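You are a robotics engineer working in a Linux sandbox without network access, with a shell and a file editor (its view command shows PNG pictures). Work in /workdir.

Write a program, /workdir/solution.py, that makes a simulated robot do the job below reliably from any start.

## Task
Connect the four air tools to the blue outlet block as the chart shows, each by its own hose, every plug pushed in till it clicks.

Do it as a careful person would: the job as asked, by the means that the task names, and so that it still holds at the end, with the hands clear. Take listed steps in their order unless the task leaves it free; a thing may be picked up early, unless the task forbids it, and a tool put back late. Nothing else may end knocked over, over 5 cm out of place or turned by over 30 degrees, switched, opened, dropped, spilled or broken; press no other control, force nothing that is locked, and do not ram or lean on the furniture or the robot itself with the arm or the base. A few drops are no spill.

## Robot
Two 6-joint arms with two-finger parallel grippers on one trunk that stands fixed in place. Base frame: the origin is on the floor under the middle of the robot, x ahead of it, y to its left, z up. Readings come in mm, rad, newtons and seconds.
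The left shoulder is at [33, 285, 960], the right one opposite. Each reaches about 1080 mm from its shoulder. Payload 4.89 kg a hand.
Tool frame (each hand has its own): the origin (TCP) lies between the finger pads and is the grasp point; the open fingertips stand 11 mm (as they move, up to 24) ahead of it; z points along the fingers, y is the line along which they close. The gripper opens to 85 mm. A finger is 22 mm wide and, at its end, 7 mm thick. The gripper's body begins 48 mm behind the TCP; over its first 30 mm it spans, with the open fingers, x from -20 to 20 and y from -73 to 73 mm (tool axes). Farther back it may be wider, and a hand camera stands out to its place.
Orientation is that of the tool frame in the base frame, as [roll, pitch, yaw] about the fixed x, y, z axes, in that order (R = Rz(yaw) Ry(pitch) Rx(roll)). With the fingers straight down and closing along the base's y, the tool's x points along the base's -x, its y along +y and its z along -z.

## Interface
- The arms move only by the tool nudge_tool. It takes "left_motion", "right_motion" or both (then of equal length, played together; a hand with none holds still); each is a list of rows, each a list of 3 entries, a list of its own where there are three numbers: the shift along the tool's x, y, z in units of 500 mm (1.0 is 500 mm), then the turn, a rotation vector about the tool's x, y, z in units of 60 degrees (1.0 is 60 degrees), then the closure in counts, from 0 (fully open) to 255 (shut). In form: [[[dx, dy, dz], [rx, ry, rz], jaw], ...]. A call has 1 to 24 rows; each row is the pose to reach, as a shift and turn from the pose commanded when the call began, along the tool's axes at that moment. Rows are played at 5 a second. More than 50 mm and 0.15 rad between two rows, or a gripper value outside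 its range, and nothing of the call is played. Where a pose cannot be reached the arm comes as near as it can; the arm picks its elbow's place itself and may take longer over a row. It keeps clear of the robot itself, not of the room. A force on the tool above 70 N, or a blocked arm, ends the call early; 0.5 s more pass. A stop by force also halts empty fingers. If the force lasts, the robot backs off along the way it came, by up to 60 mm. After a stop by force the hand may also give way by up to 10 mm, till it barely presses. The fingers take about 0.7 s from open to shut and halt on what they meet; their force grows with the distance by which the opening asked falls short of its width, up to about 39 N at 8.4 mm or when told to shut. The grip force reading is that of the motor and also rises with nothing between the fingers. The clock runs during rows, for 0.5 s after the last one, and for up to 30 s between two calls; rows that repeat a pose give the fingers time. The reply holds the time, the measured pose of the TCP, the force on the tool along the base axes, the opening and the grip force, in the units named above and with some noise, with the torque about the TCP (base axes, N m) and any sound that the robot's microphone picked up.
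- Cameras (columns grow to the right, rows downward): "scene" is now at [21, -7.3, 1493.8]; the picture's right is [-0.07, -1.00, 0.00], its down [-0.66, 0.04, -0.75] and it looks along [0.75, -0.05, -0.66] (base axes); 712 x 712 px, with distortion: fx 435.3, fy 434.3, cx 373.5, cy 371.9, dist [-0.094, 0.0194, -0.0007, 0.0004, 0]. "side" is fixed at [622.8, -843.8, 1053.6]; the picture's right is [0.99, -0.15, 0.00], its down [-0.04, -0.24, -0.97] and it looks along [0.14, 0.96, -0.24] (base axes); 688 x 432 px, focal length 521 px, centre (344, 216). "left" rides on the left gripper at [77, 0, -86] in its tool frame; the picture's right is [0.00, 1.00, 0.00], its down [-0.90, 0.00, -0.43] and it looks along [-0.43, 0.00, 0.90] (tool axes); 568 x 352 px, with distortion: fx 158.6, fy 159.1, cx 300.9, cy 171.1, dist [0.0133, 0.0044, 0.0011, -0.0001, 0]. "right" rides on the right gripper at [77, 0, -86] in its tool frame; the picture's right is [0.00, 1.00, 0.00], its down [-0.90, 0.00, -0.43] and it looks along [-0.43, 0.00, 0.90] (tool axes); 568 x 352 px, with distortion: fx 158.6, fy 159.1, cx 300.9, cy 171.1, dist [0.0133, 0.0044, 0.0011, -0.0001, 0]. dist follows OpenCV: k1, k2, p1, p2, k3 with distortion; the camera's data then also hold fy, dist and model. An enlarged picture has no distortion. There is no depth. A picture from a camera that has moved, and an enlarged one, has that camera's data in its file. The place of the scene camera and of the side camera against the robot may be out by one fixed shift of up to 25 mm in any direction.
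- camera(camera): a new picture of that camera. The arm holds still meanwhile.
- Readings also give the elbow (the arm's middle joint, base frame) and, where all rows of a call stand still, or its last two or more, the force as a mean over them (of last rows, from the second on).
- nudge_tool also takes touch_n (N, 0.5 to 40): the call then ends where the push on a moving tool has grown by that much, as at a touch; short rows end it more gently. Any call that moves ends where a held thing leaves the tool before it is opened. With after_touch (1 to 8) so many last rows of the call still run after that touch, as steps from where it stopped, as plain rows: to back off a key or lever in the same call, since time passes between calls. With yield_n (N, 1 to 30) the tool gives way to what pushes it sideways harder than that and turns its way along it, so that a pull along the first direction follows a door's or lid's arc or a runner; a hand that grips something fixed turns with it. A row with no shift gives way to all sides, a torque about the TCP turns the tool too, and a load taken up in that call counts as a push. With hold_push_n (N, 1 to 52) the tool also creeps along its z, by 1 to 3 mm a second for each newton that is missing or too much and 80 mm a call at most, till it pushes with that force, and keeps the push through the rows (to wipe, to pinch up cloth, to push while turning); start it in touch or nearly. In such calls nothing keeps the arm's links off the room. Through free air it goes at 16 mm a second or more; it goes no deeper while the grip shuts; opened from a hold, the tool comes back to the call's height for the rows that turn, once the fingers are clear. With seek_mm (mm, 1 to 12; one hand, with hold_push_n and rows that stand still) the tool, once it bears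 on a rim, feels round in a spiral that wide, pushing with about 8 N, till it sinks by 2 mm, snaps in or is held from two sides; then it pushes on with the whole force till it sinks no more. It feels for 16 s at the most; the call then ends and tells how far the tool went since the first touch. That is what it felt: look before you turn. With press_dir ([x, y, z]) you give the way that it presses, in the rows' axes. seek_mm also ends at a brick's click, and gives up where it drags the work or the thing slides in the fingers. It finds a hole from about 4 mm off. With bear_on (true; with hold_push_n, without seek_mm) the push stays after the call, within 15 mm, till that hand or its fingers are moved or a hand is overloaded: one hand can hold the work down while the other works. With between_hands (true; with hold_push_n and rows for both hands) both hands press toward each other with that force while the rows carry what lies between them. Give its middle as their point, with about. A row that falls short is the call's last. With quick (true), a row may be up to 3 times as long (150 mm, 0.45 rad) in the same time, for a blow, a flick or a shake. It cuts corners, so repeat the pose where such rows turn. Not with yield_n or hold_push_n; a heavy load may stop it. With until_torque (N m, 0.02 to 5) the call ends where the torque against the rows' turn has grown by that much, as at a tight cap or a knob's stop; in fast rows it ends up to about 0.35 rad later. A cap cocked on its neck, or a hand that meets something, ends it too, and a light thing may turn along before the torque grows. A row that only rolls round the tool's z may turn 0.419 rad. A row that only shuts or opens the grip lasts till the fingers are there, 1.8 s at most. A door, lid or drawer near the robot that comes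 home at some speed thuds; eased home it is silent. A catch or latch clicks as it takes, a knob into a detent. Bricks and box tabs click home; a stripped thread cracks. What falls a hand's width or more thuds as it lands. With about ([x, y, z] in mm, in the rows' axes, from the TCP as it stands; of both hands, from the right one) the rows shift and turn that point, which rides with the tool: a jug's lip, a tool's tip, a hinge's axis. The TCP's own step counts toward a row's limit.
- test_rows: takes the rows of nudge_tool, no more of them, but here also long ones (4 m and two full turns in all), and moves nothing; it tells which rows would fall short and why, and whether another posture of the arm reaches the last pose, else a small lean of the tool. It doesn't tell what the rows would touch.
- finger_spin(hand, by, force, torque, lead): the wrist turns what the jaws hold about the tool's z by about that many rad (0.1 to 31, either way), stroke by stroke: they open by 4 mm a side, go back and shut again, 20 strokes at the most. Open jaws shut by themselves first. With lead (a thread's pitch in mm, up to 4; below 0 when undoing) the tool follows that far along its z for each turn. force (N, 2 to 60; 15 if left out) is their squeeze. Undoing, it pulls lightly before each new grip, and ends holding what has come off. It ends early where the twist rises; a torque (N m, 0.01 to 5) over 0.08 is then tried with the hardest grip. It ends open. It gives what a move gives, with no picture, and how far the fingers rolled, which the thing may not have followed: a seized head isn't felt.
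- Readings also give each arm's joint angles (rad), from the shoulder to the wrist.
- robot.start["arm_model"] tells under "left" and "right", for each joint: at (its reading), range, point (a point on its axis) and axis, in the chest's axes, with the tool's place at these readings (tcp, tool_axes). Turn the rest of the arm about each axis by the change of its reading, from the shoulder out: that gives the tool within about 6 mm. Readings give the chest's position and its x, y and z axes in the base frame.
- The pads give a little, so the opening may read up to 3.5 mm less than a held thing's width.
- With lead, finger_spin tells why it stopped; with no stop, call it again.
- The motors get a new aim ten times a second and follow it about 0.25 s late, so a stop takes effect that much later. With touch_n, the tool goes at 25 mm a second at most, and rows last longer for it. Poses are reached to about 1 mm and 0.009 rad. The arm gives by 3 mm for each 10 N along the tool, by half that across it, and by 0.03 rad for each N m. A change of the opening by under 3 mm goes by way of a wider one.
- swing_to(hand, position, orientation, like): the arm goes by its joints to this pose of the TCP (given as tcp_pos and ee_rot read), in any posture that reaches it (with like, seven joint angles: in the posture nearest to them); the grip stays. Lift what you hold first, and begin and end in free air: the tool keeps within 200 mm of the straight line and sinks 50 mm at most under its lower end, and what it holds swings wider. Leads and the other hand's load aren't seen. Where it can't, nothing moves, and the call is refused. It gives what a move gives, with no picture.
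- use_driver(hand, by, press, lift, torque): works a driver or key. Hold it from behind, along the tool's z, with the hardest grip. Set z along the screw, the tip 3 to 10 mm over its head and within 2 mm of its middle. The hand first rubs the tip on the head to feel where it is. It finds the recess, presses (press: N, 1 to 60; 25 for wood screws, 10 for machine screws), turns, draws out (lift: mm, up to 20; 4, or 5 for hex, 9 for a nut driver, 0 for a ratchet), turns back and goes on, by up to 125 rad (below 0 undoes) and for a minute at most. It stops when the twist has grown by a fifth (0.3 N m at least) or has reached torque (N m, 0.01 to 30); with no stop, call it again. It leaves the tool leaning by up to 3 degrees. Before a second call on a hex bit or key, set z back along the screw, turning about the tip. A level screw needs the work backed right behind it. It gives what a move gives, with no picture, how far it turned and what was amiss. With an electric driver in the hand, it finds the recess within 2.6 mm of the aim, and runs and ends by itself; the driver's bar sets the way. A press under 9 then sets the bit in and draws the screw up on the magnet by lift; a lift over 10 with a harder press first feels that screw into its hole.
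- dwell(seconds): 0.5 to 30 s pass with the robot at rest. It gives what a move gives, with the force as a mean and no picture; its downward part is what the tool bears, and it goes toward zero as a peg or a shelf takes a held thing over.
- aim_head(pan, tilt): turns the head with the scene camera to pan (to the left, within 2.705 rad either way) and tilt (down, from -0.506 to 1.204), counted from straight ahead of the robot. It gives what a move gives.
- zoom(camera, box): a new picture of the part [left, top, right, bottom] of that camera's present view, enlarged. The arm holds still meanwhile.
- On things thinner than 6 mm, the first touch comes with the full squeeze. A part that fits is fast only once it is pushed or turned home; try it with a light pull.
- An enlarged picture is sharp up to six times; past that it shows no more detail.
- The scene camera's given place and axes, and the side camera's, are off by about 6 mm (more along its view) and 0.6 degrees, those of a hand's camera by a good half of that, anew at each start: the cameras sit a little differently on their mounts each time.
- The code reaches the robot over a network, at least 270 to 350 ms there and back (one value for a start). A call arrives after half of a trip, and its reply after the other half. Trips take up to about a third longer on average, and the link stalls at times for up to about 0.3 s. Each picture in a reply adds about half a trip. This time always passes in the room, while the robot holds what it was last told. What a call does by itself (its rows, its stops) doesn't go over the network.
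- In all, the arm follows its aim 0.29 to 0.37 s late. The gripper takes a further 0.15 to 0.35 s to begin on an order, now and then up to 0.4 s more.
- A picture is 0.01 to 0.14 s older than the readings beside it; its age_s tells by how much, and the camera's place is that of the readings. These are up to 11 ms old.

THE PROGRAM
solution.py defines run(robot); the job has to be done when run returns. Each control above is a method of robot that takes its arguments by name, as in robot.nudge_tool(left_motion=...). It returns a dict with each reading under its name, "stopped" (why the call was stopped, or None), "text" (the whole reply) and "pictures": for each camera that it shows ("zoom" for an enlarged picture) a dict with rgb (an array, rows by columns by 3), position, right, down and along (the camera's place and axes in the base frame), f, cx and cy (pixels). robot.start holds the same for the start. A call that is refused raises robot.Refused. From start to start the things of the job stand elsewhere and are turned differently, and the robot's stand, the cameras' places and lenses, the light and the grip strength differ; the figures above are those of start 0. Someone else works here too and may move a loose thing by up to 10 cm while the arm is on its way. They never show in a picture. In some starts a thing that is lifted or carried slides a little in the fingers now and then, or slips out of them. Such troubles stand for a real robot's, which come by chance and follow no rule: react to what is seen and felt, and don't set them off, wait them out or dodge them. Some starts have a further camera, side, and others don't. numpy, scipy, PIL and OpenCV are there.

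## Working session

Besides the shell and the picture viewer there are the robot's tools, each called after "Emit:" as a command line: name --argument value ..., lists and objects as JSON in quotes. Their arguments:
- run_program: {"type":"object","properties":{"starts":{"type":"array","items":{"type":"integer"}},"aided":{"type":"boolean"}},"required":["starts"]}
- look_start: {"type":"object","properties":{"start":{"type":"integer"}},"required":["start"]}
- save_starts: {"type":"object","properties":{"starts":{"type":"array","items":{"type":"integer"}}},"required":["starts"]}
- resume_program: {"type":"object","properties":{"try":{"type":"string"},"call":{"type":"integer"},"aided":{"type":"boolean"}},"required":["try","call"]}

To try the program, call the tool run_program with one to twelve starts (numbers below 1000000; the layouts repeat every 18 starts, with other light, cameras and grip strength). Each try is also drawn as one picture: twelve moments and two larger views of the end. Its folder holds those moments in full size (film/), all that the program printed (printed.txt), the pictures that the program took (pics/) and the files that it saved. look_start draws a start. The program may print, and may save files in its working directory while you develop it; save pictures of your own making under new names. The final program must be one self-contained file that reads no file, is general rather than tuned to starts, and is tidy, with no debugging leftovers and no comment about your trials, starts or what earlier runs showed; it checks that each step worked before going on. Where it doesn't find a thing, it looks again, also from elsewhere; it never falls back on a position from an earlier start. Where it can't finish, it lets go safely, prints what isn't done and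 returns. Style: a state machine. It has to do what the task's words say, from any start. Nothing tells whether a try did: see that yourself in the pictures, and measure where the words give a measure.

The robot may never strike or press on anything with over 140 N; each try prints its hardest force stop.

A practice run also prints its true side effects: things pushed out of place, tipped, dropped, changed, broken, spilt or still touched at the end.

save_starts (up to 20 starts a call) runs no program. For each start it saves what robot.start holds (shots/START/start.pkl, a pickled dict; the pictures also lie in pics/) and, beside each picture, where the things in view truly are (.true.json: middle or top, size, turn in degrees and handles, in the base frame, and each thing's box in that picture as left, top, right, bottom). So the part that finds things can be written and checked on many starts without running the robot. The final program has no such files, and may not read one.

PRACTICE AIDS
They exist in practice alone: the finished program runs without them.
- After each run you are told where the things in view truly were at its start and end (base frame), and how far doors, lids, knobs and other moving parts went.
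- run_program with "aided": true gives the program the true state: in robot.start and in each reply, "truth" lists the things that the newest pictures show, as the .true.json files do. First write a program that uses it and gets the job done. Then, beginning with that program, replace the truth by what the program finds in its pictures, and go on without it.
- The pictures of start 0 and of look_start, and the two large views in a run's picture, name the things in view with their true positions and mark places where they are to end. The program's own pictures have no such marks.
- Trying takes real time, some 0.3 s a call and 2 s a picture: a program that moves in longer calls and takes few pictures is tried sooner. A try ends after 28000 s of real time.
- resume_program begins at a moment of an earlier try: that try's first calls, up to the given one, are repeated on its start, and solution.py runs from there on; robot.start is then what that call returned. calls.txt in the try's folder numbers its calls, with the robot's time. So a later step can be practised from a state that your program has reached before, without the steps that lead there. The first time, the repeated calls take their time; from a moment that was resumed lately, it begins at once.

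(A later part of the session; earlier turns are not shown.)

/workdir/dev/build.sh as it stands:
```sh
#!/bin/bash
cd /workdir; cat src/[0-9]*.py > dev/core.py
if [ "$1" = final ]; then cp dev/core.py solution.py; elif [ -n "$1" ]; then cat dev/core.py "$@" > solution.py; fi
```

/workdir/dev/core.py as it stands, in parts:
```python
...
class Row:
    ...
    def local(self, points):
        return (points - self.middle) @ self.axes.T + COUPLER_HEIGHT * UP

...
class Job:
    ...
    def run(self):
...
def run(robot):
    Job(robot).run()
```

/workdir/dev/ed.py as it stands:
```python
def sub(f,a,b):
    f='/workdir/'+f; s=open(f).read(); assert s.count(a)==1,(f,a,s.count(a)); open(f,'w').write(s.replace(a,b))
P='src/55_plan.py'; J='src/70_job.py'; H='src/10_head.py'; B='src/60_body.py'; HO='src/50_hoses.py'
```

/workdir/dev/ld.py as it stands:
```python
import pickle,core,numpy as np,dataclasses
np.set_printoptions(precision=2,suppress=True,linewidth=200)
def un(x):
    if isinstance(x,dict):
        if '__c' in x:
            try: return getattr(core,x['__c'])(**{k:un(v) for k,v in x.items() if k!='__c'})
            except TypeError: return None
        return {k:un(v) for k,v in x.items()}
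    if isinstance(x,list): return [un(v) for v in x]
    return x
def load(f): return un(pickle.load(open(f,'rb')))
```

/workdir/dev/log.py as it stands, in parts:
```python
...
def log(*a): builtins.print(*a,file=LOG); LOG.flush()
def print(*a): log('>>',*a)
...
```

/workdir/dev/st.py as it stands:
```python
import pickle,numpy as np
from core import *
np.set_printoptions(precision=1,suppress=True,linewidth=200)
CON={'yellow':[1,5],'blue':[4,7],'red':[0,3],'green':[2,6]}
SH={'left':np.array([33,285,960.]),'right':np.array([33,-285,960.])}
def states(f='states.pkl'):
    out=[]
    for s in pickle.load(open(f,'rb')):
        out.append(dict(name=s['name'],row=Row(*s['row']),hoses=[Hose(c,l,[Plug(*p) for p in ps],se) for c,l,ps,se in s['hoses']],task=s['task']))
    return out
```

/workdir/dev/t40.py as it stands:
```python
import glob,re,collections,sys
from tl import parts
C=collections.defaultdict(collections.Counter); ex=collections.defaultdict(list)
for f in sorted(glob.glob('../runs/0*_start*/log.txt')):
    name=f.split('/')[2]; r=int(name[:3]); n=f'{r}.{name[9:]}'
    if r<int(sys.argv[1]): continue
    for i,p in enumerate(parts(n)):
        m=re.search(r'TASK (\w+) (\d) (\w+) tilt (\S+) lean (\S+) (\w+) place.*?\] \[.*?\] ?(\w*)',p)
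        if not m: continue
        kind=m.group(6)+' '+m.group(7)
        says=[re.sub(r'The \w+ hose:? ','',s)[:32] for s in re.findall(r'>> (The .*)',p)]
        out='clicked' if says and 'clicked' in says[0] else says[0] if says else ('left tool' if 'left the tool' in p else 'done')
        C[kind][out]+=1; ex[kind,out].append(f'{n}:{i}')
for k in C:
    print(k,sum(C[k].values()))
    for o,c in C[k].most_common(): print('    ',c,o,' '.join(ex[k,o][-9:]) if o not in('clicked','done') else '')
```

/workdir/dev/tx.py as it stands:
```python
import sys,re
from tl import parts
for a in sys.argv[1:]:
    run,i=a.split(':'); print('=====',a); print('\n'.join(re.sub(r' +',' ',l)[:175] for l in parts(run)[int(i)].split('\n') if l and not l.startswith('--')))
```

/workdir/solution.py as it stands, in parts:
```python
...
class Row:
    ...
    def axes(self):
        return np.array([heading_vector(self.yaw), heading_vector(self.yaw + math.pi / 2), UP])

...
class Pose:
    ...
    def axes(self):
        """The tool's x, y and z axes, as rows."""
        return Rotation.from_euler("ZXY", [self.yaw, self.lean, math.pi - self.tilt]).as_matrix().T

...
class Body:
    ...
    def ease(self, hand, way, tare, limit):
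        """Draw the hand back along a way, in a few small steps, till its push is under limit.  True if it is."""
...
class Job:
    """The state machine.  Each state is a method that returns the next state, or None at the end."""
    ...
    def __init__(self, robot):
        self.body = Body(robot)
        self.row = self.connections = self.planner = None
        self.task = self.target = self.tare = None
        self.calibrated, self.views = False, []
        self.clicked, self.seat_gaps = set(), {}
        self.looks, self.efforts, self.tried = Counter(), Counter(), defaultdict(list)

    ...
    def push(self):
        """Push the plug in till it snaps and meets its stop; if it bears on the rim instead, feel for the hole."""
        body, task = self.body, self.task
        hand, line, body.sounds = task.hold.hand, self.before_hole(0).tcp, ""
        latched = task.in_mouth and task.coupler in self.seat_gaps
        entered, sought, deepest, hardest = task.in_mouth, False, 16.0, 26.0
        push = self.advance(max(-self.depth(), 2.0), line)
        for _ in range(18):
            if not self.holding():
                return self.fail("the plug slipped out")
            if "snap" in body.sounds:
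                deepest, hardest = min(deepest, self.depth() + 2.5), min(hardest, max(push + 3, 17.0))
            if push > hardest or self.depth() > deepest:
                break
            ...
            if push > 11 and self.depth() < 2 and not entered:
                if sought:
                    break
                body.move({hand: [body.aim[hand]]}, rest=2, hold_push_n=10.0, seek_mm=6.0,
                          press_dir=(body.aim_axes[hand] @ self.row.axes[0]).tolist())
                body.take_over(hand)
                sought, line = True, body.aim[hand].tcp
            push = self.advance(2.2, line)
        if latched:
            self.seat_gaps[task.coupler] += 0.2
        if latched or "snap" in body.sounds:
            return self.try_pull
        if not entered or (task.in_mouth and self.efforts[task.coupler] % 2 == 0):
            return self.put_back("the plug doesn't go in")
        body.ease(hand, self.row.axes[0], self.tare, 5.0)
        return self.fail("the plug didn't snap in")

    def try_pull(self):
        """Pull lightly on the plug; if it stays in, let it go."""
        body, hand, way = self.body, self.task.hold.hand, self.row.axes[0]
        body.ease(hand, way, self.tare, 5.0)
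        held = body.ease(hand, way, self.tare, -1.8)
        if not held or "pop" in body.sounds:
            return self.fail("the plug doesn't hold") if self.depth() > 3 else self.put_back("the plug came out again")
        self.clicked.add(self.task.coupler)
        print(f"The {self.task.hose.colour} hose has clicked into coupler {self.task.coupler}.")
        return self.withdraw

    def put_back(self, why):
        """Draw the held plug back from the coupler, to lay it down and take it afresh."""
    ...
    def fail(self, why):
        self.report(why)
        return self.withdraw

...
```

```bash
cd /workdir/dev && export OMP_NUM_THREADS=1; cp -r ../src ../old/src_026; python t40.py 26; python tl.py 26.158 26.156 26.159 26.157; grep -n "yellow" ../runs/026_start158/log.txt | cut -c1-170; ls ../runs/026_start158 ../runs/026_start158/film
```

```text
light  12
     11 done 
     1 left tool 26.159:2
firm  96
     93 clicked 
     1 the plug slipped out. 26.159:6
     1 done 
     1 the plug has shifted in the fing 26.164:6
firm SLIDE 4
     2 clicked 
     1 done 
     1 the plug has shifted in the fing 26.157:8
light SHOVE 1
     1 done 
firm SHOVE 1
     1 clicked 
hose  7
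     7 done 
firm INMOUTH 1
     1 clicked 
26.158:0 - red 0 left lean -30 light [-24 193 27]   | 
26.158:1 - blue 4 left firm [-128 161 24]   | clicked  
26.158:2 T blue 7 right firm [-135 -351 24]   | clicked  
26.158:3 - red 0 left firm [-61 174 24]   | clicked  
26.158:4 - green 2 left firm [-161 162 24]   | clicked  
26.158:5 - yellow 5 right tilt 12 firm [-42 -371 25]   | clicked  
26.158:6 T green 6 right tilt 6 firm [-184 -306 25]   | clicked  
26.158:7 T red 3 left firm [-61 -127 24]   | clicked  
26.158:8 T yellow 1 left lean 15 firm [-108 178 26]   | clicked  
26.156:0 - red 0 right hose [-75 -129 24] DRAW to [-120 -249 24] plug 1 249 7/-88 -218 7 | 
26.156:1 - blue 4 left firm [-195 179 24]   | clicked  
26.156:2 T blue 7 right firm [-152 -369 24]   | clicked  
26.156:3 - green 2 left firm [-141 159 24]   | clicked  
26.156:4 - yellow 5 right firm [-30 -296 24]   | clicked  
26.156:5 - red 0 left lean -15 firm [-29 122 26]   | clicked  
26.156:6 T red 3 left firm [-124 -171 24] SLIDE 28   |  l:F4stopped
26.156:7 T red 3 left hose [-117 173 40] DRAW to [-102 203 24] plug -79 -172 7 | 
26.156:8 T green 6 right firm [-179 -291 24]   | clicked  
26.156:10 T blue 7 right firm [-22 -224 61] INMOUTH   | clicked  
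26.156:12 T yellow 1 left lean 22 light [-79 165 27]   | 
26.156:14 T yellow 1 left firm [-62 167 24]   | clicked  
26.156:15 T red 3 left hose [-116 135 29] DRAW to [-160 240 24] plug -93 -161 7 | 
26.156:16 T red 3 left firm [-114 -51 24]   | clicked  
26.159:0 - yellow 1 right light [-48 -316 24] DRAW to [-33 -346 24] plug -48 -323 7/-10 153 7 | 
26.159:1 - yellow 1 right hose [-37 -262 24] DRAW to [-127 -277 24] plug -9 122 7/-33 -354 7 |  l:F5
26.159:2 - red 3 right lean 15 light [-26 -192 26]   | 
26.159:3 - green 2 left firm [-159 234 24]   | clicked  
26.159:4 - yellow 5 right lean -30 light [-54 -367 27]   | 
26.159:5 - blue 4 left firm [-197 80 24]   | clicked  
26.159:6 T blue 7 right firm [-78 -373 24]   | the plug slipped out. 
26.159:7 T blue 7 right firm [-74 -373 24]   | clicked  
26.159:8 - yellow 5 right firm [-42 -325 24]   | clicked  
26.159:9 - red 0 left firm [-21 276 24]   | clicked  
26.159:10 T red 3 right lean 22 light [-31 -170 27]   | 
26.159:11 T red 3 right firm [-133 -177 27]   | clicked  
26.159:12 T green 6 right firm [-165 -244 24]   | clicked  
26.159:13 T yellow 1 left firm [-34 148 24]   | clicked  
26.157:0 - yellow 1 left lean -22 light [-32 163 27]   | 
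26.157:1 - blue 4 left firm [-190 167 24]   | clicked  
26.157:2 T blue 7 right firm [-165 -349 24]   | clicked  
26.157:3 - green 2 left firm [-142 160 24]   | clicked  
26.157:4 - yellow 5 right firm [-19 -329 24]   | clicked  
26.157:5 T yellow 1 left firm [-117 123 24]   | clicked  
26.157:6 - red 0 left firm [-74 342 24]   | clicked  
26.157:7 T green 6 right firm [-129 -313 24]   | clicked  
26.157:8 T red 3 right firm [-98 -106 24] SLIDE -40   | the plug shifted in the fingers. 
26.157:9 T red 3 left hose [-126 85 24] DRAW to [-172 235 24] plug -134 -178 10 | 
26.157:10 T red 3 right lean -15 light [-146 -24 26]   | 
26.157:11 T red 3 left firm [-128 -31 24]   | clicked  
3:>> Couplers for each hose, counted from the left: {'yellow': [1, 5], 'blue': [4, 7], 'red': [0, 3], 'green': [2, 6]}
7:    yellow 62  [None, None] [ -40.2 -382.1    7. ] y-82 p4 q0.78 [-107.4   91.7    7. ] y96 p1 q0.67
30:    yellow 62  [None, None] [ -40.4 -382.2    7.1] y-81 p2 q0.78 [-107.4   91.5    7. ] y95 p-1 q0.68
69:    yellow 62  [None, None] [ -40.5 -381.8    7. ] y-81 p2 q0.77 [-107.6   91.5    7. ] y95 p-1 q0.68
105:    yellow 61  [None, None] [ -40.7 -382.3    7. ] y-82 p3 q0.77 [-107.7   91.4    7. ] y96 p2 q0.67
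142:    yellow 62  [None, None] [ -40.7 -382.1    7. ] y-82 p4 q0.77 [-107.3   91.6    7. ] y94 p-1 q0.66
179:    yellow 62  [None, None] [ -40.5 -382.3    7. ] y-82 p4 q0.77 [-107.    91.6    7. ] y92 p-1 q0.67
184:   TASK yellow 5 right tilt 12 lean 0 firm place [-6.4  0.  20.7] [ -42.1 -371.9   25.9]  
216:>> The yellow hose has clicked into coupler 5.
220:    yellow 62  [5, None] [-13.4 -75.2  43. ] y-0 p5 q0.78 [-122.   167.4    7. ] y108 p-3 q0.68
259:    yellow 62  [5, None] [-13.4 -75.1  43.1] y0 p5 q0.78 [-121.8  167.8    7. ] y109 p-3 q0.68
297:    yellow 62  [5, None] [-13.5 -73.8  45.4] y-3 p-2 q0.76 [-111.3  191.2    7. ] y80 p3 q0.68
302:   TASK yellow 1 left tilt 0 lean 15 firm place [-12.    0.   20.5] [-108.1  178.5   26.8]  
332:>> The yellow hose has clicked into coupler 1.
336:    yellow 59  [1, 5] [-13.  159.8  43.7] y1 p2 q0.75 [-13.4 -73.9  45.4] y-3 p-2 q0.77
343:>> The yellow hose is connected.
../runs/026_start158:
calls.txt
d.pkl
film
film.png
log.txt
pics
printed.txt
solution.py

../runs/026_start158/film:
00_0s.png
01_25s.png
02_58s.png
03_78s.png
04_102s.png
05_134s.png
06_181s.png
07_232s.png
08_285s.png
09_337s.png
10_422s.png
11_508s.png
```

```bash
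cd /workdir/dev && export OMP_NUM_THREADS=1; python tx.py 26.158:5; sed -n 334,345p ../runs/026_start158/log.txt | cut -c1-170; python tx.py 26.156:10; python tl.py 26.156:6:12; sed -n '/c2[0-9][0-9] t/,$p' ../runs/026_start156/log.txt | grep -E "^    blue|TASK|>>" | cut -c1-150
```

```text
===== 26.158:5
 c139 t268
 yellow 62 [None, None] [ -40.5 -382.3 7. ] y-82 p4 q0.77 [-107. 91.6 7. ] y92 p-1 q0.67
 blue 61 [4, 7] [-12.5 -24.8 43.9] y-1 p1 q0.62 [ -12. -225. 43.7] y-0 p2 q0.78
 red 62 [0, None] [-12.8 225.3 43.8] y0 p2 q0.75 [ -53.7 -168.2 7. ] y-69 p2 q0.73
 green 62 [2, None] [-12.5 75.2 44.3] y-0 p2 q0.79 [-185.7 -315.3 7. ] y-97 p1 q0.75
 TASK yellow 5 right tilt 12 lean 0 firm place [-6.4 0. 20.7] [ -42.1 -371.9 25.9] 
 fit approach [-1.6 0.4 0.1] dyaw -0.01 dpitch 0.00 q 0.82
 c148 t285 r 13 {'touch_n': 8.0} [ 839.8 -257.5 765.7] e [0.5 2.6 2.4] F [1.6 1.8 3. ] gap 21.2 
 c149 t287 r 2 [ 839.3 -260.2 765.9] e [ 0.1 -1. -1.3] F [0.3 0.1 0.8] gap 21.2 
 c150 t289 r 3 [ 839.3 -260.1 766.1] e [ 0.1 -0.9 -1.1] F [0.1 0.2 0.7] gap 15.6 
 place [-5.8 -0. 20.3] grip 35.0
 c151 t294 r 24 [838.2 33.3 799.8] e [ 2. -2.4 -2.9] F [ 0.4 -0.2 -0.4] gap 15.6 
 fit line_up [-1.8 0.2 -0. ] dyaw -0.01 dpitch 0.00 q 0.67
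 c153 t296 r 3 [845.8 36.6 801.7] e [-0.3 1.1 -1. ] F [ 0.3 0.2 -0.1] gap 15.6 
 c154 t298 r 2 [846.7 35.5 803.1] e [ 0.6 -0. 0.4] F [ 1.1 -0.6 0.6] gap 15.6 
 place [-4.9 0.1 20.1] grip 35.4
 c155 t300 r 4 [850.5 35.3 803.9] e [-0.1 -0.1 1.1] F [-3.2 -3. 0.7] gap 15.6 
 c156 t301 r 3 [851.7 35.2 803.8] e [-1.1 0.4 1.4] F [-4.5 -1. 1.6] gap 14.1 
 c157 t302 r 3 [852.7 35.3 803.9] e [-2.3 0.5 1.7] F [-8.7 -1.5 3.9] gap 14.1 
 c158 t304 r 3 [853.5 35.3 804.3] e [-3.7 0.7 1.7] F [-13.7 -2. 3.1] gap 14.1 
 c159 t305 r 3 [854.4 35.3 804.1] e [-5. 1. 1.6] F [-17.2 -2.5 3.8] gap 14.1 
 c160 t307 r 3 [855.2 35.1 803.6] e [-6.4 1.3 0.8] F [-20.7 -3. 3.5] gap 13.6 
 c161 t308 r 3 [856.9 34.9 803.1] e [-6.9 1.6 -0.2] F [-23.2 -3.4 1.9] gap 13.6 
 c162 t310 r 3 [858.7 35.1 803.4] e [-7.3 2.3 -0.2] F [-21.5 -0.8 1.1] gap 13.6 
 c163 t312 r 3 [859.7 34.9 803.7] e [-8.5 2. 0.1] F [-23.5 -1. 1.9] gap 13.6 snap 
 c164 t313 r 3 [862. 35. 803.8] e [-8.4 2. 0.2] F [-24.7 -3.2 2. ] gap 13.6 
 c165 t314 r 3 [864.3 34.9 803.8] e [-8.3 2.4 0.2] F [-25. -3.7 2.8] gap 13.6 
 c166 t317 r 7 [864.1 34.7 803.5] e [-1.8 2.2 -0.1] F [-7.5 0.9 0.6] gap 13.6 
 c167 t318 r 3 [864. 34.7 803.4] e [-0.4 2.2 -0.2] F [-1.3 2.1 -0.2] gap 13.6 
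 c168 t320 r 4 [863.7 34.6 803.4] e [ 0.9 2.1 -0.2] F [ 4.9 5.2 -1.9] gap 13.6 
>> The yellow hose has clicked into coupler 5.
 c169 t324 r 9 [856.4 33.4 863.7] e [-0.2 0.9 -1.1] F [-0.1 -0.8 0.1] gap 21.9 
   c252 t493 l 9  [857.  270.2 863.6] e [-0.   0.4 -1.2] F [ 0.7  0.2 -0.3] gap 21.6   
-- survey c252 t493
    yellow 59  [1, 5] [-13.  159.8  43.7] y1 p2 q0.75 [-13.4 -73.9  45.4] y-3 p-2 q0.77
    blue 61  [4, 7] [-12.6 -24.5  44.1] y-1 p2 q0.61 [ -12.2 -224.8   43.9] y-1 p2 q0.78
    red 61  [0, 3] [-12.8 225.2  44.1] y0 p2 q0.75 [-12.6  25.   44.4] y0 p0 q0.81
    green 62  [2, 6] [-12.6  75.2  44.3] y-0 p1 q0.79 [ -12.4 -159.9   44. ] y-1 p2 q0.80
-- choose c258 t501
-- finish c258 t501
   c259 t506 l 3  [645.4 412.2 979.5] e [-1.1  1.7 -1.9] F [ 0.  -0.1  0.8] gap 85.0   
>> The yellow hose is connected.
>> The blue hose is connected.
>> The red hose is connected.
===== 26.156:10
 c227 t444
 yellow 63 [5, None] [-13.2 -75.4 44.8] y1 p-0 q0.72 [-86.5 169.8 7. ] y58 p-2 q0.56
 blue 62 [4, 7] [-12.9 -24.5 44.5] y-0 p-1 q0.59 [ -15.1 -224.4 44.6] y-2 p1 q0.74
 red 61 NOTWHOLE [0, None] [-13. 226.5 44.7] y-2 p0 q0.74 [ -87. -158.8 7.5] y-75 p6 q0.36
 green 62 [2, 6] [-12.8 75.2 45.1] y0 p-0 q0.75 [ -13.9 -160. 45.4] y0 p-1 q0.74
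 TASK blue 7 right tilt 0 lean 0 firm place [-7. 0. 17.] [ -22.1 -224.4 61.6] INMOUTH 
 fit approach [ 0.3 -0.4 0.1] dyaw -0.03 dpitch 0.00 q 0.82
 c242 t470 r 12 {'touch_n': 8.0} [ 810.4 -164.5 800.2] e [-0.9 0.4 0.2] F [-0.6 0.3 0.1] gap 29.9 
 c243 t471 r 2 [ 811.5 -165.3 800.5] e [ 0.2 -0.4 0.3] F [-0.3 0.1 0. ] gap 29.9 
 c244 t473 r 3 [ 811.4 -165.2 800.5] e [ 0.1 -0.3 0.3] F [-0.1 0.2 0. ] gap 13.6 
 place [-6.9 0. 14.3] grip 34.9
 c245 t475 r 3 [ 811.5 -165.3 800.6] e [-1.8 -0. 1.1] F [-7. 0.9 3.3] gap 13.6 
 c246 t476 r 3 [ 811.7 -165.2 800.7] e [-3.8 0.2 1.1] F [-12.8 0.5 2.8] gap 13.6 
 c247 t478 r 3 [ 812.5 -165.3 800.7] e [-5.2 0.4 1.2] F [-19.1 -0.3 5.6] gap 13.6 
 c248 t479 r 3 [ 812.7 -165.4 800.8] e [-7.2 0.7 0.6] F [-24.6 1.3 5. ] gap 13.6 
 c249 t481 r 3 [ 812.8 -165.3 800.8] e [-9.3 0.8 0.2] F [-28.1 0.9 4.5] gap 13.6 
 c250 t483 r 7 [ 812.6 -165.4 800.5] e [-2. 0.7 -0.1] F [-8.4 3.3 0.1] gap 13.6 
 c251 t485 r 3 [ 812.5 -165.4 800.4] e [-0.6 0.7 -0.2] F [-2.1 2.2 0.3] gap 13.6 
 c252 t486 r 4 [ 812.3 -165.4 800.3] e [ 0.8 0.7 -0.3] F [3.6 3.2 0.1] gap 13.6 
>> The blue hose has clicked into coupler 7.
 c253 t490 r 9 [ 813.6 -167.4 867.6] e [ 2.1 -1.3 1.7] F [-0.7 -0.6 -1.3] gap 29.7 
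26.156:6 T red 3 left firm [-124 -171 24] SLIDE 28   |  l:F4stopped
26.156:7 T red 3 left hose [-117 173 40] DRAW to [-102 203 24] plug -79 -172 7 | 
26.156:8 T green 6 right firm [-179 -291 24]   | clicked  
26.156:10 T blue 7 right firm [-22 -224 61] INMOUTH   | clicked  
26.156:12 T yellow 1 left lean 22 light [-79 165 27]   | 
   TASK green 6 right tilt 0 lean 0 firm place [-7.  0. 17.] [-179.7 -291.5   24. ]  
>> The green hose has clicked into coupler 6.
    blue 61  [4, 7] [-13.1 -24.4  44.5] y-0 p-1 q0.60 [ -14.8 -224.3   44.3] y-2 p0 q0.75
    blue 62  [4, 7] [-12.9 -24.5  44.5] y-0 p-1 q0.59 [ -15.1 -224.4   44.6] y-2 p1 q0.74
   TASK blue 7 right tilt 0 lean 0 firm place [-7.  0. 17.] [ -22.1 -224.4   61.6] INMOUTH 
>> The blue hose has clicked into coupler 7.
    blue 61  [4, 7] [-12.7 -24.5  44.4] y-0 p-1 q0.60 [ -14.2 -224.8   44.6] y-1 p-0 q0.75
    blue 61  [4, 7] [-12.8 -24.5  44.6] y-0 p-1 q0.60 [ -14.  -224.9   44.4] y-1 p0 q0.75
   TASK yellow 1 left tilt 0 lean 22 light place [ 0.   0.  22.1] [-79.3 165.5  27.5]  
   >> aside to [-60.2 169.4  30.2]
    blue 61  [4, 7] [-12.5 -24.7  44.4] y-0 p-1 q0.59 [ -13.8 -225.    44.6] y-1 p-0 q0.75
    blue 61  [4, 7] [-13.  -24.6  44.6] y-0 p-1 q0.60 [ -14.1 -224.9   44.6] y-0 p-0 q0.75
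   TASK yellow 1 left tilt 0 lean 0 firm place [-7.  0. 17.] [-62.7 167.3  24. ]  
>> The yellow hose has clicked into coupler 1.
    blue 62  [4, 7] [-12.8 -24.4  44.6] y-0 p-1 q0.60 [ -14.  -224.7   44.6] y-1 p-1 q0.73
   TASK red 3 left tilt 0 lean 0 hose place [ 0.  0. 21.] [-116.2  135.6   29.9]  DRAW to [-160.9  240.7   24. ]
    blue 62  [4, 7] [-12.6 -24.4  44.6] y-1 p-1 q0.60 [ -14.1 -224.7   44.8] y-1 p-1 q0.72
   TASK red 3 left tilt 0 lean 0 firm place [-7.  0. 17.] [-114.8  -51.5   24. ]  
>> The red hose has clicked into coupler 3.
    blue 61  [4, 7] [-12.9 -24.4  44.6] y-0 p-1 q0.61 [ -13.9 -224.7   44.6] y-1 p-0 q0.75
>> The yellow hose is connected.
>> The blue hose is connected.
>> The red hose is connected.
>> The green hose is connected.
```

View /workdir/runs/026_start158/film.png

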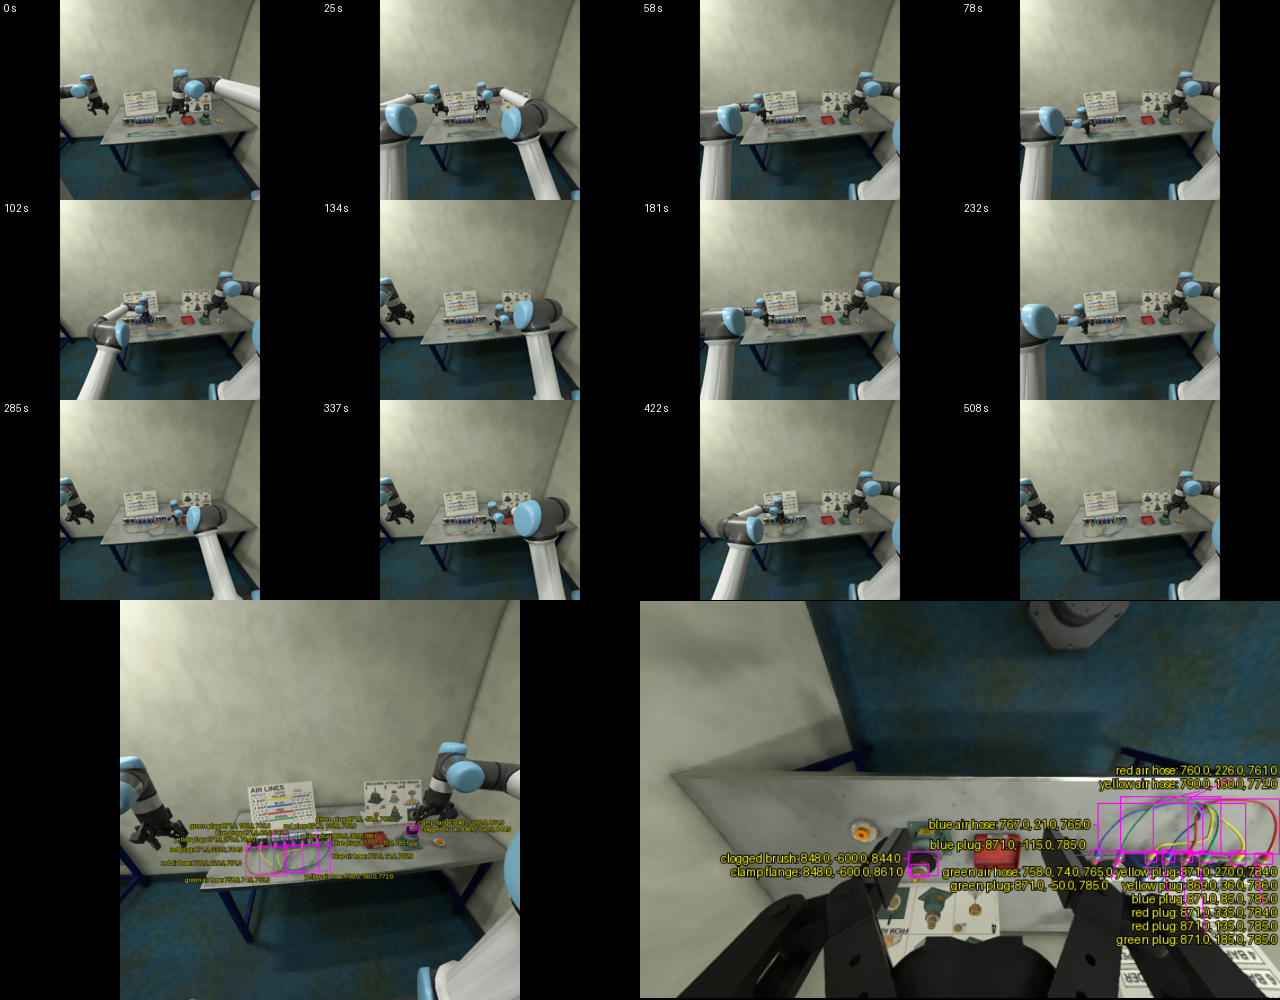

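```bash
cd /workdir/dev && export OMP_NUM_THREADS=1; cat > t47.py <<'EOF'
from st import *
import re
import subprocess; subprocess.run(['python','ev2.py'])
S=states('states2.pkl'); runs=defaultdict(list)
for s in S:
    if int(s['name'].split('.')[0])>=18: runs[s['name'].split(':')[0]].append(s)
R=[]
for n,ss in runs.items():
    last=ss[-1]; row=last['row']
    g={k:-12-row.local(p.centre)[0] for h in last['hoses'] for k,p in zip(h.seats,h.plugs) if k is not None}
    if len(g)<8: continue
    med=np.median(list(g.values()))
    for k in g:
        ts=[s['task'] for s in ss if s['task'] and s['task']['coupler']==k and '-- try_pull' in s['task']['txt']]
        if not ts: continue
        txt=ts[-1]['txt']; part=txt.split('-- push')[1].split('-- try_pull')[0]
        rows=re.findall(r' \[ *([-\d.]+) +[-\d.]+ +[-\d.]+ *\] e .*?F \[ *([-\d.]+).*?gap [\d.]+(.*)',part)
        x=np.array([float(r[0]) for r in rows]); F=-np.array([float(r[1]) for r in rows]); sn=[i for i,r in enumerate(rows) if 'snap' in r[2]]
        tilt=re.search(r'tilt (\d+)',txt).group(1)
        R.append((g[k]-med,n,k,g[k],len(ts),tilt,x[-1]-x[0],F[-1],F[sn[0]] if sn else -1,(x[-1]-x[sn[0]]) if sn else -1, x[-1]-x[-2] if len(x)>1 else 0))
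d=np.array([r[0] for r in R]); print(len(R),np.percentile(d,[1,5,25,50,75,95,99]).round(2))
for r in sorted(R,reverse=True)[:25]: print('%.2f %s k%d gap %.1f n%d tilt %s travel %.1f Fend %.0f Fsnap %.0f after %.1f laststep %.1f'%r)
for lo,hi in ((0,0.6),(0.6,1.2),(1.2,1.8),(1.8,9)):
    q=[r for r in R if lo<=r[10]<hi and r[4]==1]; print('last step',lo,hi,len(q),np.percentile([r[0] for r in q],[5,50,95,100]).round(2))
for lo,hi in ((0,12),(12,15),(15,18),(18,21),(21,99)):
    q=[r for r in R if lo<=r[8]<hi and r[4]==1]; print('Fsnap',lo,hi,len(q),np.percentile([r[0] for r in q],[5,50,95,100]).round(2))
for t in '0','6','12':
    q=[r for r in R if r[5]==t and r[4]==1]; print('tilt',t,len(q),np.percentile([r[0] for r in q],[5,50,95,100]).round(2),np.percentile([r[8] for r in q],[5,50,95,100]).round(1))
for k in range(8):
    q=[r for r in R if r[2]==k]; print('k',k,np.percentile([r[0] for r in q],[5,50,95]).round(2))
EOF
python t47.py
```

```text
2251
656 [-0.8 -0.4 -0.1  0.   0.1  0.6  0.9]
1.65 20.106 k6 gap 2.4 n1 tilt 0 travel 9.4 Fend 19 Fsnap 13 after 0.3 laststep 0.3
1.47 19.80 k4 gap 1.7 n4 tilt 0 travel 4.8 Fend 29 Fsnap -1 after -1.0 laststep 0.1
1.28 20.102 k0 gap 2.0 n1 tilt 0 travel 9.3 Fend 18 Fsnap 12 after 0.3 laststep 0.3
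1.12 20.113 k3 gap 2.1 n1 tilt 6 travel 10.0 Fend 21 Fsnap 21 after 0.0 laststep 2.5
0.99 26.156 k7 gap 1.9 n2 tilt 0 travel 1.3 Fend 28 Fsnap -1 after -1.0 laststep 0.1
0.96 20.108 k7 gap 1.7 n1 tilt 0 travel 9.9 Fend 20 Fsnap 12 after 2.4 laststep 0.9
0.94 21.118 k1 gap 1.9 n1 tilt 0 travel 8.8 Fend 18 Fsnap 12 after 0.6 laststep 0.6
0.92 19.72 k3 gap 1.9 n1 tilt 6 travel 9.8 Fend 23 Fsnap 23 after 0.0 laststep 2.7
0.91 21.125 k0 gap 1.3 n1 tilt 0 travel 10.6 Fend 21 Fsnap 12 after 1.7 laststep 0.2
0.90 26.152 k0 gap 1.8 n1 tilt 0 travel 9.9 Fend 17 Fsnap 13 after 0.5 laststep 0.5
0.89 20.107 k7 gap 2.0 n1 tilt 0 travel 9.8 Fend 21 Fsnap 15 after 0.8 laststep 0.8
0.88 21.125 k1 gap 1.2 n1 tilt 0 travel 8.4 Fend 19 Fsnap 14 after 0.5 laststep 0.5
0.82 26.158 k5 gap 1.4 n1 tilt 12 travel 13.8 Fend 25 Fsnap 24 after 4.6 laststep 2.3
0.82 18.95 k0 gap 1.5 n1 tilt 0 travel 9.3 Fend 20 Fsnap 12 after 1.3 laststep 0.1
0.77 18.95 k1 gap 1.5 n1 tilt 0 travel 8.8 Fend 22 Fsnap 12 after 1.2 laststep 0.2
0.76 20.113 k0 gap 1.8 n1 tilt 0 travel 10.2 Fend 22 Fsnap 12 after 1.8 laststep 1.0
0.76 18.91 k7 gap 1.8 n1 tilt 0 travel 15.1 Fend 15 Fsnap 14 after 3.7 laststep 2.7
0.69 25.187 k0 gap 1.8 n1 tilt 0 travel 9.6 Fend 21 Fsnap 13 after 1.3 laststep 0.3
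0.67 25.169 k1 gap 1.8 n1 tilt 0 travel 10.7 Fend 18 Fsnap 12 after 0.3 laststep 0.3
0.66 20.102 k4 gap 1.4 n1 tilt 0 travel 9.1 Fend 19 Fsnap 12 after 0.3 laststep 0.3
0.63 20.107 k6 gap 1.8 n1 tilt 0 travel 9.6 Fend 21 Fsnap 12 after 1.6 laststep 0.6
0.62 19.75 k6 gap 0.7 n1 tilt 0 travel 10.9 Fend 18 Fsnap 13 after 2.9 laststep 1.6
0.62 18.96 k7 gap 1.7 n1 tilt 0 travel 8.4 Fend 18 Fsnap 12 after 0.7 laststep 0.7
0.61 25.165 k6 gap 1.4 n1 tilt 0 travel 9.5 Fend 20 Fsnap 12 after 1.3 laststep 0.3
0.60 24.144 k7 gap 2.4 n1 tilt 0 travel 9.6 Fend 22 Fsnap 12 after 1.2 laststep 0.2
last step 0 0.6 450 [-0.4  0.   0.5  1.6]
last step 0.6 1.2 109 [-0.5  0.   0.6  1. ]
last step 1.2 1.8 40 [-0.7 -0.1  0.6  0.6]
last step 1.8 9 33 [-0.6  0.   0.9  1.1]
Fsnap 0 12 87 [-0.5 -0.1  0.3  0.7]
Fsnap 12 15 516 [-0.4  0.   0.6  1.6]
Fsnap 15 18 25 [-0.4  0.1  0.5  0.9]
Fsnap 18 21 2 [0.4 0.5 0.6 0.6]
Fsnap 21 99 3 [0.8 0.9 1.1 1.1]
tilt 0 569 [-0.5  0.   0.6  1.6] [11.8 12.3 14.7 20.6]
tilt 6 51 [-0.3 -0.   0.4  1.1] [11.8 12.4 16.3 23.4]
tilt 12 13 [-0.3 -0.   0.5  0.8] [11.9 12.8 19.7 23.5]
k 0 [-0.7 -0.   0.8]
k 1 [-0.4  0.1  0.6]
k 2 [-0.3 -0.   0.2]
k 3 [-0.3  0.   0.4]
k 4 [-0.3 -0.   0.3]
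k 5 [-0.3  0.   0.3]
k 6 [-0.5  0.1  0.5]
k 7 [-0.8 -0.   0.6]
```

```bash
cd /workdir/dev && export OMP_NUM_THREADS=1; cat >> t47.py <<'EOF'
print('not felt its stop:')
for r in sorted(R,reverse=True):
    if r[4]==1 and (r[7]<max(r[8]+3,17) or r[8]>18): print('%.2f %s k%d gap %.1f n%d tilt %s travel %.1f Fend %.0f Fsnap %.0f after %.1f laststep %.1f'%r)
EOF
sed -i 's/^import subprocess.*//' t47.py; python t47.py | sed -n '/not felt/,$p'
```

```text
not felt its stop:
1.12 20.113 k3 gap 2.1 n1 tilt 6 travel 10.0 Fend 21 Fsnap 21 after 0.0 laststep 2.5
0.92 19.72 k3 gap 1.9 n1 tilt 6 travel 9.8 Fend 23 Fsnap 23 after 0.0 laststep 2.7
0.82 26.158 k5 gap 1.4 n1 tilt 12 travel 13.8 Fend 25 Fsnap 24 after 4.6 laststep 2.3
0.76 18.91 k7 gap 1.8 n1 tilt 0 travel 15.1 Fend 15 Fsnap 14 after 3.7 laststep 2.7
0.58 19.84 k3 gap 1.6 n1 tilt 0 travel 8.5 Fend 21 Fsnap 21 after 0.0 laststep 1.3
0.46 24.148 k7 gap 1.5 n1 tilt 0 travel 8.6 Fend 17 Fsnap 12 after 0.4 laststep 0.4
0.44 18.94 k6 gap 1.5 n1 tilt 0 travel 12.5 Fend 16 Fsnap 14 after 2.6 laststep 2.6
0.39 25.198 k6 gap 1.4 n1 tilt 0 travel 14.0 Fend 21 Fsnap 20 after 4.3 laststep 2.8
0.38 20.111 k0 gap 2.0 n1 tilt 0 travel 13.3 Fend 16 Fsnap 12 after 4.4 laststep 2.8
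0.34 19.73 k0 gap 1.0 n1 tilt 0 travel 3.5 Fend 17 Fsnap 13 after 1.1 laststep 1.1
0.33 25.180 k0 gap 1.0 n1 tilt 0 travel 9.0 Fend 17 Fsnap 12 after 0.9 laststep 0.9
0.32 18.91 k5 gap 1.4 n1 tilt 0 travel 16.2 Fend 15 Fsnap 14 after 1.5 laststep 1.5
0.30 18.91 k6 gap 1.3 n1 tilt 0 travel 14.2 Fend 16 Fsnap 12 after 3.4 laststep 1.8
0.22 24.141 k0 gap 1.1 n1 tilt 0 travel 9.1 Fend 17 Fsnap 13 after 0.7 laststep 0.7
0.19 18.94 k5 gap 1.2 n1 tilt 0 travel 5.4 Fend 16 Fsnap 16 after 0.0 laststep 1.4
0.13 21.115 k6 gap 1.3 n1 tilt 0 travel 14.4 Fend 17 Fsnap 17 after 4.0 laststep 2.3
0.11 20.103 k3 gap 0.5 n1 tilt 0 travel 8.8 Fend 17 Fsnap 13 after 1.3 laststep 0.2
0.11 18.91 k1 gap 1.2 n1 tilt 0 travel 8.6 Fend 15 Fsnap 14 after 4.4 laststep 2.6
0.07 20.103 k0 gap 0.5 n1 tilt 0 travel 14.6 Fend 17 Fsnap 13 after 3.5 laststep 1.9
0.07 20.110 k3 gap 0.5 n1 tilt 12 travel 12.8 Fend 15 Fsnap 14 after 5.1 laststep 3.7
0.07 19.72 k0 gap 1.1 n1 tilt 0 travel 8.7 Fend 17 Fsnap 12 after 0.5 laststep 0.5
0.06 26.154 k4 gap 0.3 n1 tilt 6 travel 8.5 Fend 17 Fsnap 12 after 0.8 laststep 0.8
0.01 18.94 k4 gap 1.0 n1 tilt 0 travel 11.9 Fend 12 Fsnap 13 after 2.7 laststep 2.7
0.01 20.104 k3 gap 0.7 n1 tilt 12 travel 9.3 Fend 17 Fsnap 12 after 0.5 laststep 0.5
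-0.01 19.73 k7 gap 0.7 n1 tilt 0 travel 12.9 Fend 16 Fsnap 14 after 2.7 laststep 2.7
-0.02 20.103 k1 gap 0.4 n1 tilt 0 travel 9.7 Fend 18 Fsnap 16 after 0.9 laststep 0.9
-0.04 21.115 k2 gap 1.1 n1 tilt 0 travel 14.9 Fend 15 Fsnap 13 after 3.9 laststep 1.9
-0.11 18.91 k0 gap 0.9 n1 tilt 0 travel 16.4 Fend 14 Fsnap 12 after 0.9 laststep 0.9
-0.11 18.91 k4 gap 0.9 n1 tilt 0 travel 17.4 Fend 16 Fsnap 14 after 1.9 laststep 1.9
-0.12 18.91 k3 gap 0.9 n1 tilt 0 travel 4.3 Fend 16 Fsnap 13 after 3.5 laststep 1.9
-0.16 18.94 k2 gap 0.9 n1 tilt 0 travel 13.4 Fend 16 Fsnap 12 after 4.1 laststep 3.0
-0.18 18.94 k0 gap 0.8 n1 tilt 0 travel 13.9 Fend 17 Fsnap 15 after 3.4 laststep 1.5
-0.23 18.94 k1 gap 0.8 n1 tilt 0 travel 14.3 Fend 17 Fsnap 12 after 4.7 laststep 3.1
-0.35 20.112 k1 gap 0.8 n1 tilt 0 travel 13.9 Fend 16 Fsnap 12 after 3.4 laststep 1.5
-0.35 20.110 k7 gap 0.1 n1 tilt 0 travel 10.4 Fend 18 Fsnap 16 after 1.3 laststep 1.3
-0.40 18.91 k2 gap 0.7 n1 tilt 0 travel 15.0 Fend 15 Fsnap 12 after 3.4 laststep 1.9
-0.43 18.95 k5 gap 0.3 n1 tilt 6 travel 8.7 Fend 17 Fsnap 12 after 1.1 laststep 1.1
-0.45 19.74 k0 gap 0.4 n1 tilt 0 travel 10.3 Fend 17 Fsnap 12 after 0.8 laststep 0.8
-1.13 19.75 k0 gap -1.0 n1 tilt 0 travel 14.5 Fend 17 Fsnap 15 after 3.9 laststep 2.1
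```

```bash
cd /workdir/dev && export OMP_NUM_THREADS=1; cat > x7.py <<'EOF'
from ed import *
sub(J, """        self.clicked, self.seat_gaps = set(), {}
""", """        self.clicked, self.snapped, self.seat_gaps = set(), {}, {}
""")
sub(J, '''        """Push the plug in till it snaps and meets its stop; if it bears on the rim instead, feel for the hole."""
''', '''        """Push the plug in till it snaps and meets its stop; if it bears on the rim instead, feel for the hole.

        A plug that snaps only under a hard push may stop short, so it is gripped anew and pushed once more.
        """
''')
sub(J, """        latched = task.in_mouth and task.coupler in self.seat_gaps
""", """        latched = task.in_mouth and self.snapped.get(task.coupler, False)
""")
sub(J, """        if latched:
            self.seat_gaps[task.coupler] += 0.2
        if latched or "snap" in body.sounds:
            return self.try_pull
        if not entered or (task.in_mouth and self.efforts[task.coupler] % 2 == 0):
            return self.put_back("the plug doesn't go in")
        body.ease(hand, self.row.axes[0], self.tare, 5.0)
        return self.fail("the plug didn't snap in")
""", """        snapped = self.snapped[task.coupler] = latched or "snap" in body.sounds
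        if latched and task.coupler in self.seat_gaps:
            self.seat_gaps[task.coupler] += 0.2
        if snapped and (task.in_mouth or hardest < 21.0):
            return self.try_pull
        if not snapped and (not entered or (task.in_mouth and self.efforts[task.coupler] % 2 == 0)):
            return self.put_back("the plug doesn't go in")
        body.ease(hand, self.row.axes[0], self.tare, 5.0)
        return self.fail("the plug isn't quite home")
""")
sub(J, """        if not held or "pop" in body.sounds:
            return""", """        if not held or "pop" in body.sounds:
            self.snapped[self.task.coupler] = False
            return""")
EOF
PYTHONPATH=. python x7.py; ./build.sh; python lint.py 1
cat > stiff.py <<'EOF'
# ---- test: every second push is treated as a stiff one ----
import inspect, textwrap
_adv=Job.advance
def advance(self,d,line):
    had='snap' in self.body.sounds; p=_adv(self,d,line)
    if not had and 'snap' in self.body.sounds and self.task.coupler%2 and not self.task.in_mouth: log('>> FAKE STIFF'); return 19.0
    return p
Job.advance=advance
EOF
./build.sh dev/log.py dev/stiff.py; tail -12 ../solution.py
```

```text
1780 lines; 0 over 120
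        import traceback; log(traceback.format_exc()); builtins.print(traceback.format_exc())
    finally:
        pickle.dump(DUMP,open('d.pkl','wb'))
        builtins.print('clicked',len(job.clicked),'tasks',sum(job.efforts.values()),'extra',{k:v-1 for k,v in job.efforts.items() if v>1},'real %.0f'%(_time.time()-t0))
# ---- test: every second push is treated as a stiff one ----
import inspect, textwrap
_adv=Job.advance
def advance(self,d,line):
    had='snap' in self.body.sounds; p=_adv(self,d,line)
    if not had and 'snap' in self.body.sounds and self.task.coupler%2 and not self.task.in_mouth: log('>> FAKE STIFF'); return 19.0
    return p
Job.advance=advance
```

Emit:
run_program --starts '[158,167,168]'

```text
start 158: the program ran to its end; ended at 648 s after 332 calls; force stops 0; side effects: none; picture: runs/027_start158/film.png
truly, at the start (base frame, mm): yellow air hose middle [808.0, -35.0, 743.0]; yellow plug middle [775.0, 202.0, 747.0], turned 36.0 degrees; yellow plug middle [842.0, -273.0, 747.0], turned 65.0 degrees; blue air hose middle [747.0, 39.0, 743.0]; blue plug middle [755.0, 279.0, 747.0], turned 28.0 degrees; blue plug middle [740.0, -201.0, 747.0], turned 102.0 degrees; red air hose middle [854.0, 56.0, 743.0]; red plug middle [869.0, 295.0, 747.0], turned 115.0 degrees; red plug middle [839.0, -184.0, 747.0], turned 121.0 degrees; green air hose middle [709.0, 40.0, 743.0]; green plug middle [722.0, 280.0, 747.0], turned 143.0 degrees; green plug middle [697.0, -199.0, 747.0], turned 133.0 degrees
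truly, at the end (base frame, mm): yellow air hose middle [797.0, 134.0, 763.0]; yellow plug middle [871.0, 270.0, 784.0], turned -145.0 degrees; yellow plug middle [871.0, 36.0, 785.0], turned 89.0 degrees; blue air hose middle [779.0, 32.0, 764.0]; blue plug middle [871.0, 85.0, 785.0], turned 81.0 degrees; blue plug middle [871.0, -115.0, 785.0], turned -130.0 degrees; red air hose middle [783.0, 185.0, 766.0]; red plug middle [871.0, 334.0, 785.0], turned 92.0 degrees; red plug middle [871.0, 134.0, 785.0], turned 92.0 degrees; green air hose middle [758.0, 66.0, 762.0]; green plug middle [871.0, 185.0, 784.0], turned 46.0 degrees; green plug middle [871.0, -50.0, 784.0], turned -132.0 degrees; clamp flange middle [848.0, -600.0, 861.0], turned -90.0 degrees; clogged brush middle [848.0, -600.0, 844.0], turned -90.0 degrees
clicked 8 tasks 13 extra {0: 2, 7: 1, 5: 1, 6: 1} real 545

start 167: the program ran to its end; ended at 628 s after 312 calls; force stops 0; side effects: none; picture: runs/027_start167/film.png
truly, at the start (base frame, mm): yellow air hose middle [788.0, 164.0, 744.0]; yellow plug middle [726.0, 395.0, 747.0], turned 170.0 degrees; yellow plug middle [877.0, -57.0, 748.0], turned -56.0 degrees; blue air hose middle [701.0, 54.0, 743.0]; blue plug middle [705.0, 294.0, 747.0], turned 30.0 degrees; blue plug middle [697.0, -186.0, 747.0], turned 101.0 degrees; red air hose middle [839.0, 11.0, 743.0]; red plug middle [840.0, 250.0, 747.0], turned -154.0 degrees; red plug middle [845.0, -228.0, 747.0], turned -154.0 degrees; green air hose middle [733.0, -13.0, 743.0]; green plug middle [753.0, 226.0, 747.0], turned 121.0 degrees; green plug middle [712.0, -252.0, 747.0], turned 120.0 degrees
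truly, at the end (base frame, mm): yellow air hose middle [758.0, 106.0, 762.0]; yellow plug middle [871.0, 220.0, 785.0], turned -76.0 degrees; yellow plug middle [871.0, -15.0, 784.0], turned -147.0 degrees; blue air hose middle [755.0, -65.0, 760.0]; blue plug middle [871.0, 35.0, 785.0], turned -6.0 degrees; blue plug middle [870.0, -165.0, 784.0], turned 163.0 degrees; red air hose middle [756.0, 177.0, 760.0]; red plug middle [871.0, 285.0, 784.0], turned -45.0 degrees; red plug middle [871.0, 85.0, 784.0], turned 94.0 degrees; green air hose middle [758.0, 20.0, 762.0]; green plug middle [871.0, 135.0, 784.0], turned -5.0 degrees; green plug middle [871.0, -100.0, 784.0], turned 152.0 degrees; clamp flange middle [848.0, -650.0, 861.0], turned -90.0 degrees; clogged brush middle [848.0, -650.0, 844.0], turned -90.0 degrees
clicked 8 tasks 12 extra {5: 1, 3: 2, 1: 1} real 481

start 168: the program ran to its end; ended at 529 s after 274 calls; force stops 0; side effects: none; picture: runs/027_start168/film.png
truly, at the start (base frame, mm): yellow air hose middle [820.0, -155.0, 743.0]; yellow plug middle [809.0, 84.0, 747.0], turned 31.0 degrees; yellow plug middle [830.0, -395.0, 747.0], turned 59.0 degrees; blue air hose middle [664.0, -121.0, 743.0]; blue plug middle [653.0, 118.0, 747.0], turned 32.0 degrees; blue plug middle [676.0, -361.0, 747.0], turned 106.0 degrees; red air hose middle [750.0, 47.0, 743.0]; red plug middle [750.0, 287.0, 747.0], turned 118.0 degrees; red plug middle [752.0, -193.0, 747.0], turned 125.0 degrees; green air hose middle [694.0, 33.0, 743.0]; green plug middle [705.0, 273.0, 747.0], turned 143.0 degrees; green plug middle [683.0, -206.0, 747.0], turned 133.0 degrees; scrap tray middle [838.0, -550.0, 755.0], turned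 -90.0 degrees
truly, at the end (base frame, mm): yellow air hose middle [708.0, 2.0, 760.0]; yellow plug middle [821.0, 120.0, 784.0], turned -21.0 degrees; yellow plug middle [821.0, -115.0, 785.0], turned -130.0 degrees; blue air hose middle [705.0, -164.0, 760.0]; blue plug middle [821.0, -65.0, 784.0], turned 29.0 degrees; blue plug middle [821.0, -265.0, 785.0], turned 149.0 degrees; red air hose middle [704.0, 84.0, 761.0]; red plug middle [821.0, 185.0, 784.0], turned -86.0 degrees; red plug middle [821.0, -15.0, 784.0], turned -157.0 degrees; green air hose middle [707.0, -83.0, 766.0]; green plug middle [821.0, 35.0, 785.0], turned -9.0 degrees; green plug middle [821.0, -200.0, 785.0], turned -96.0 degrees; clamp flange middle [798.0, -750.0, 861.0], turned -90.0 degrees
clicked 8 tasks 10 extra {7: 1, 1: 1} real 399
```

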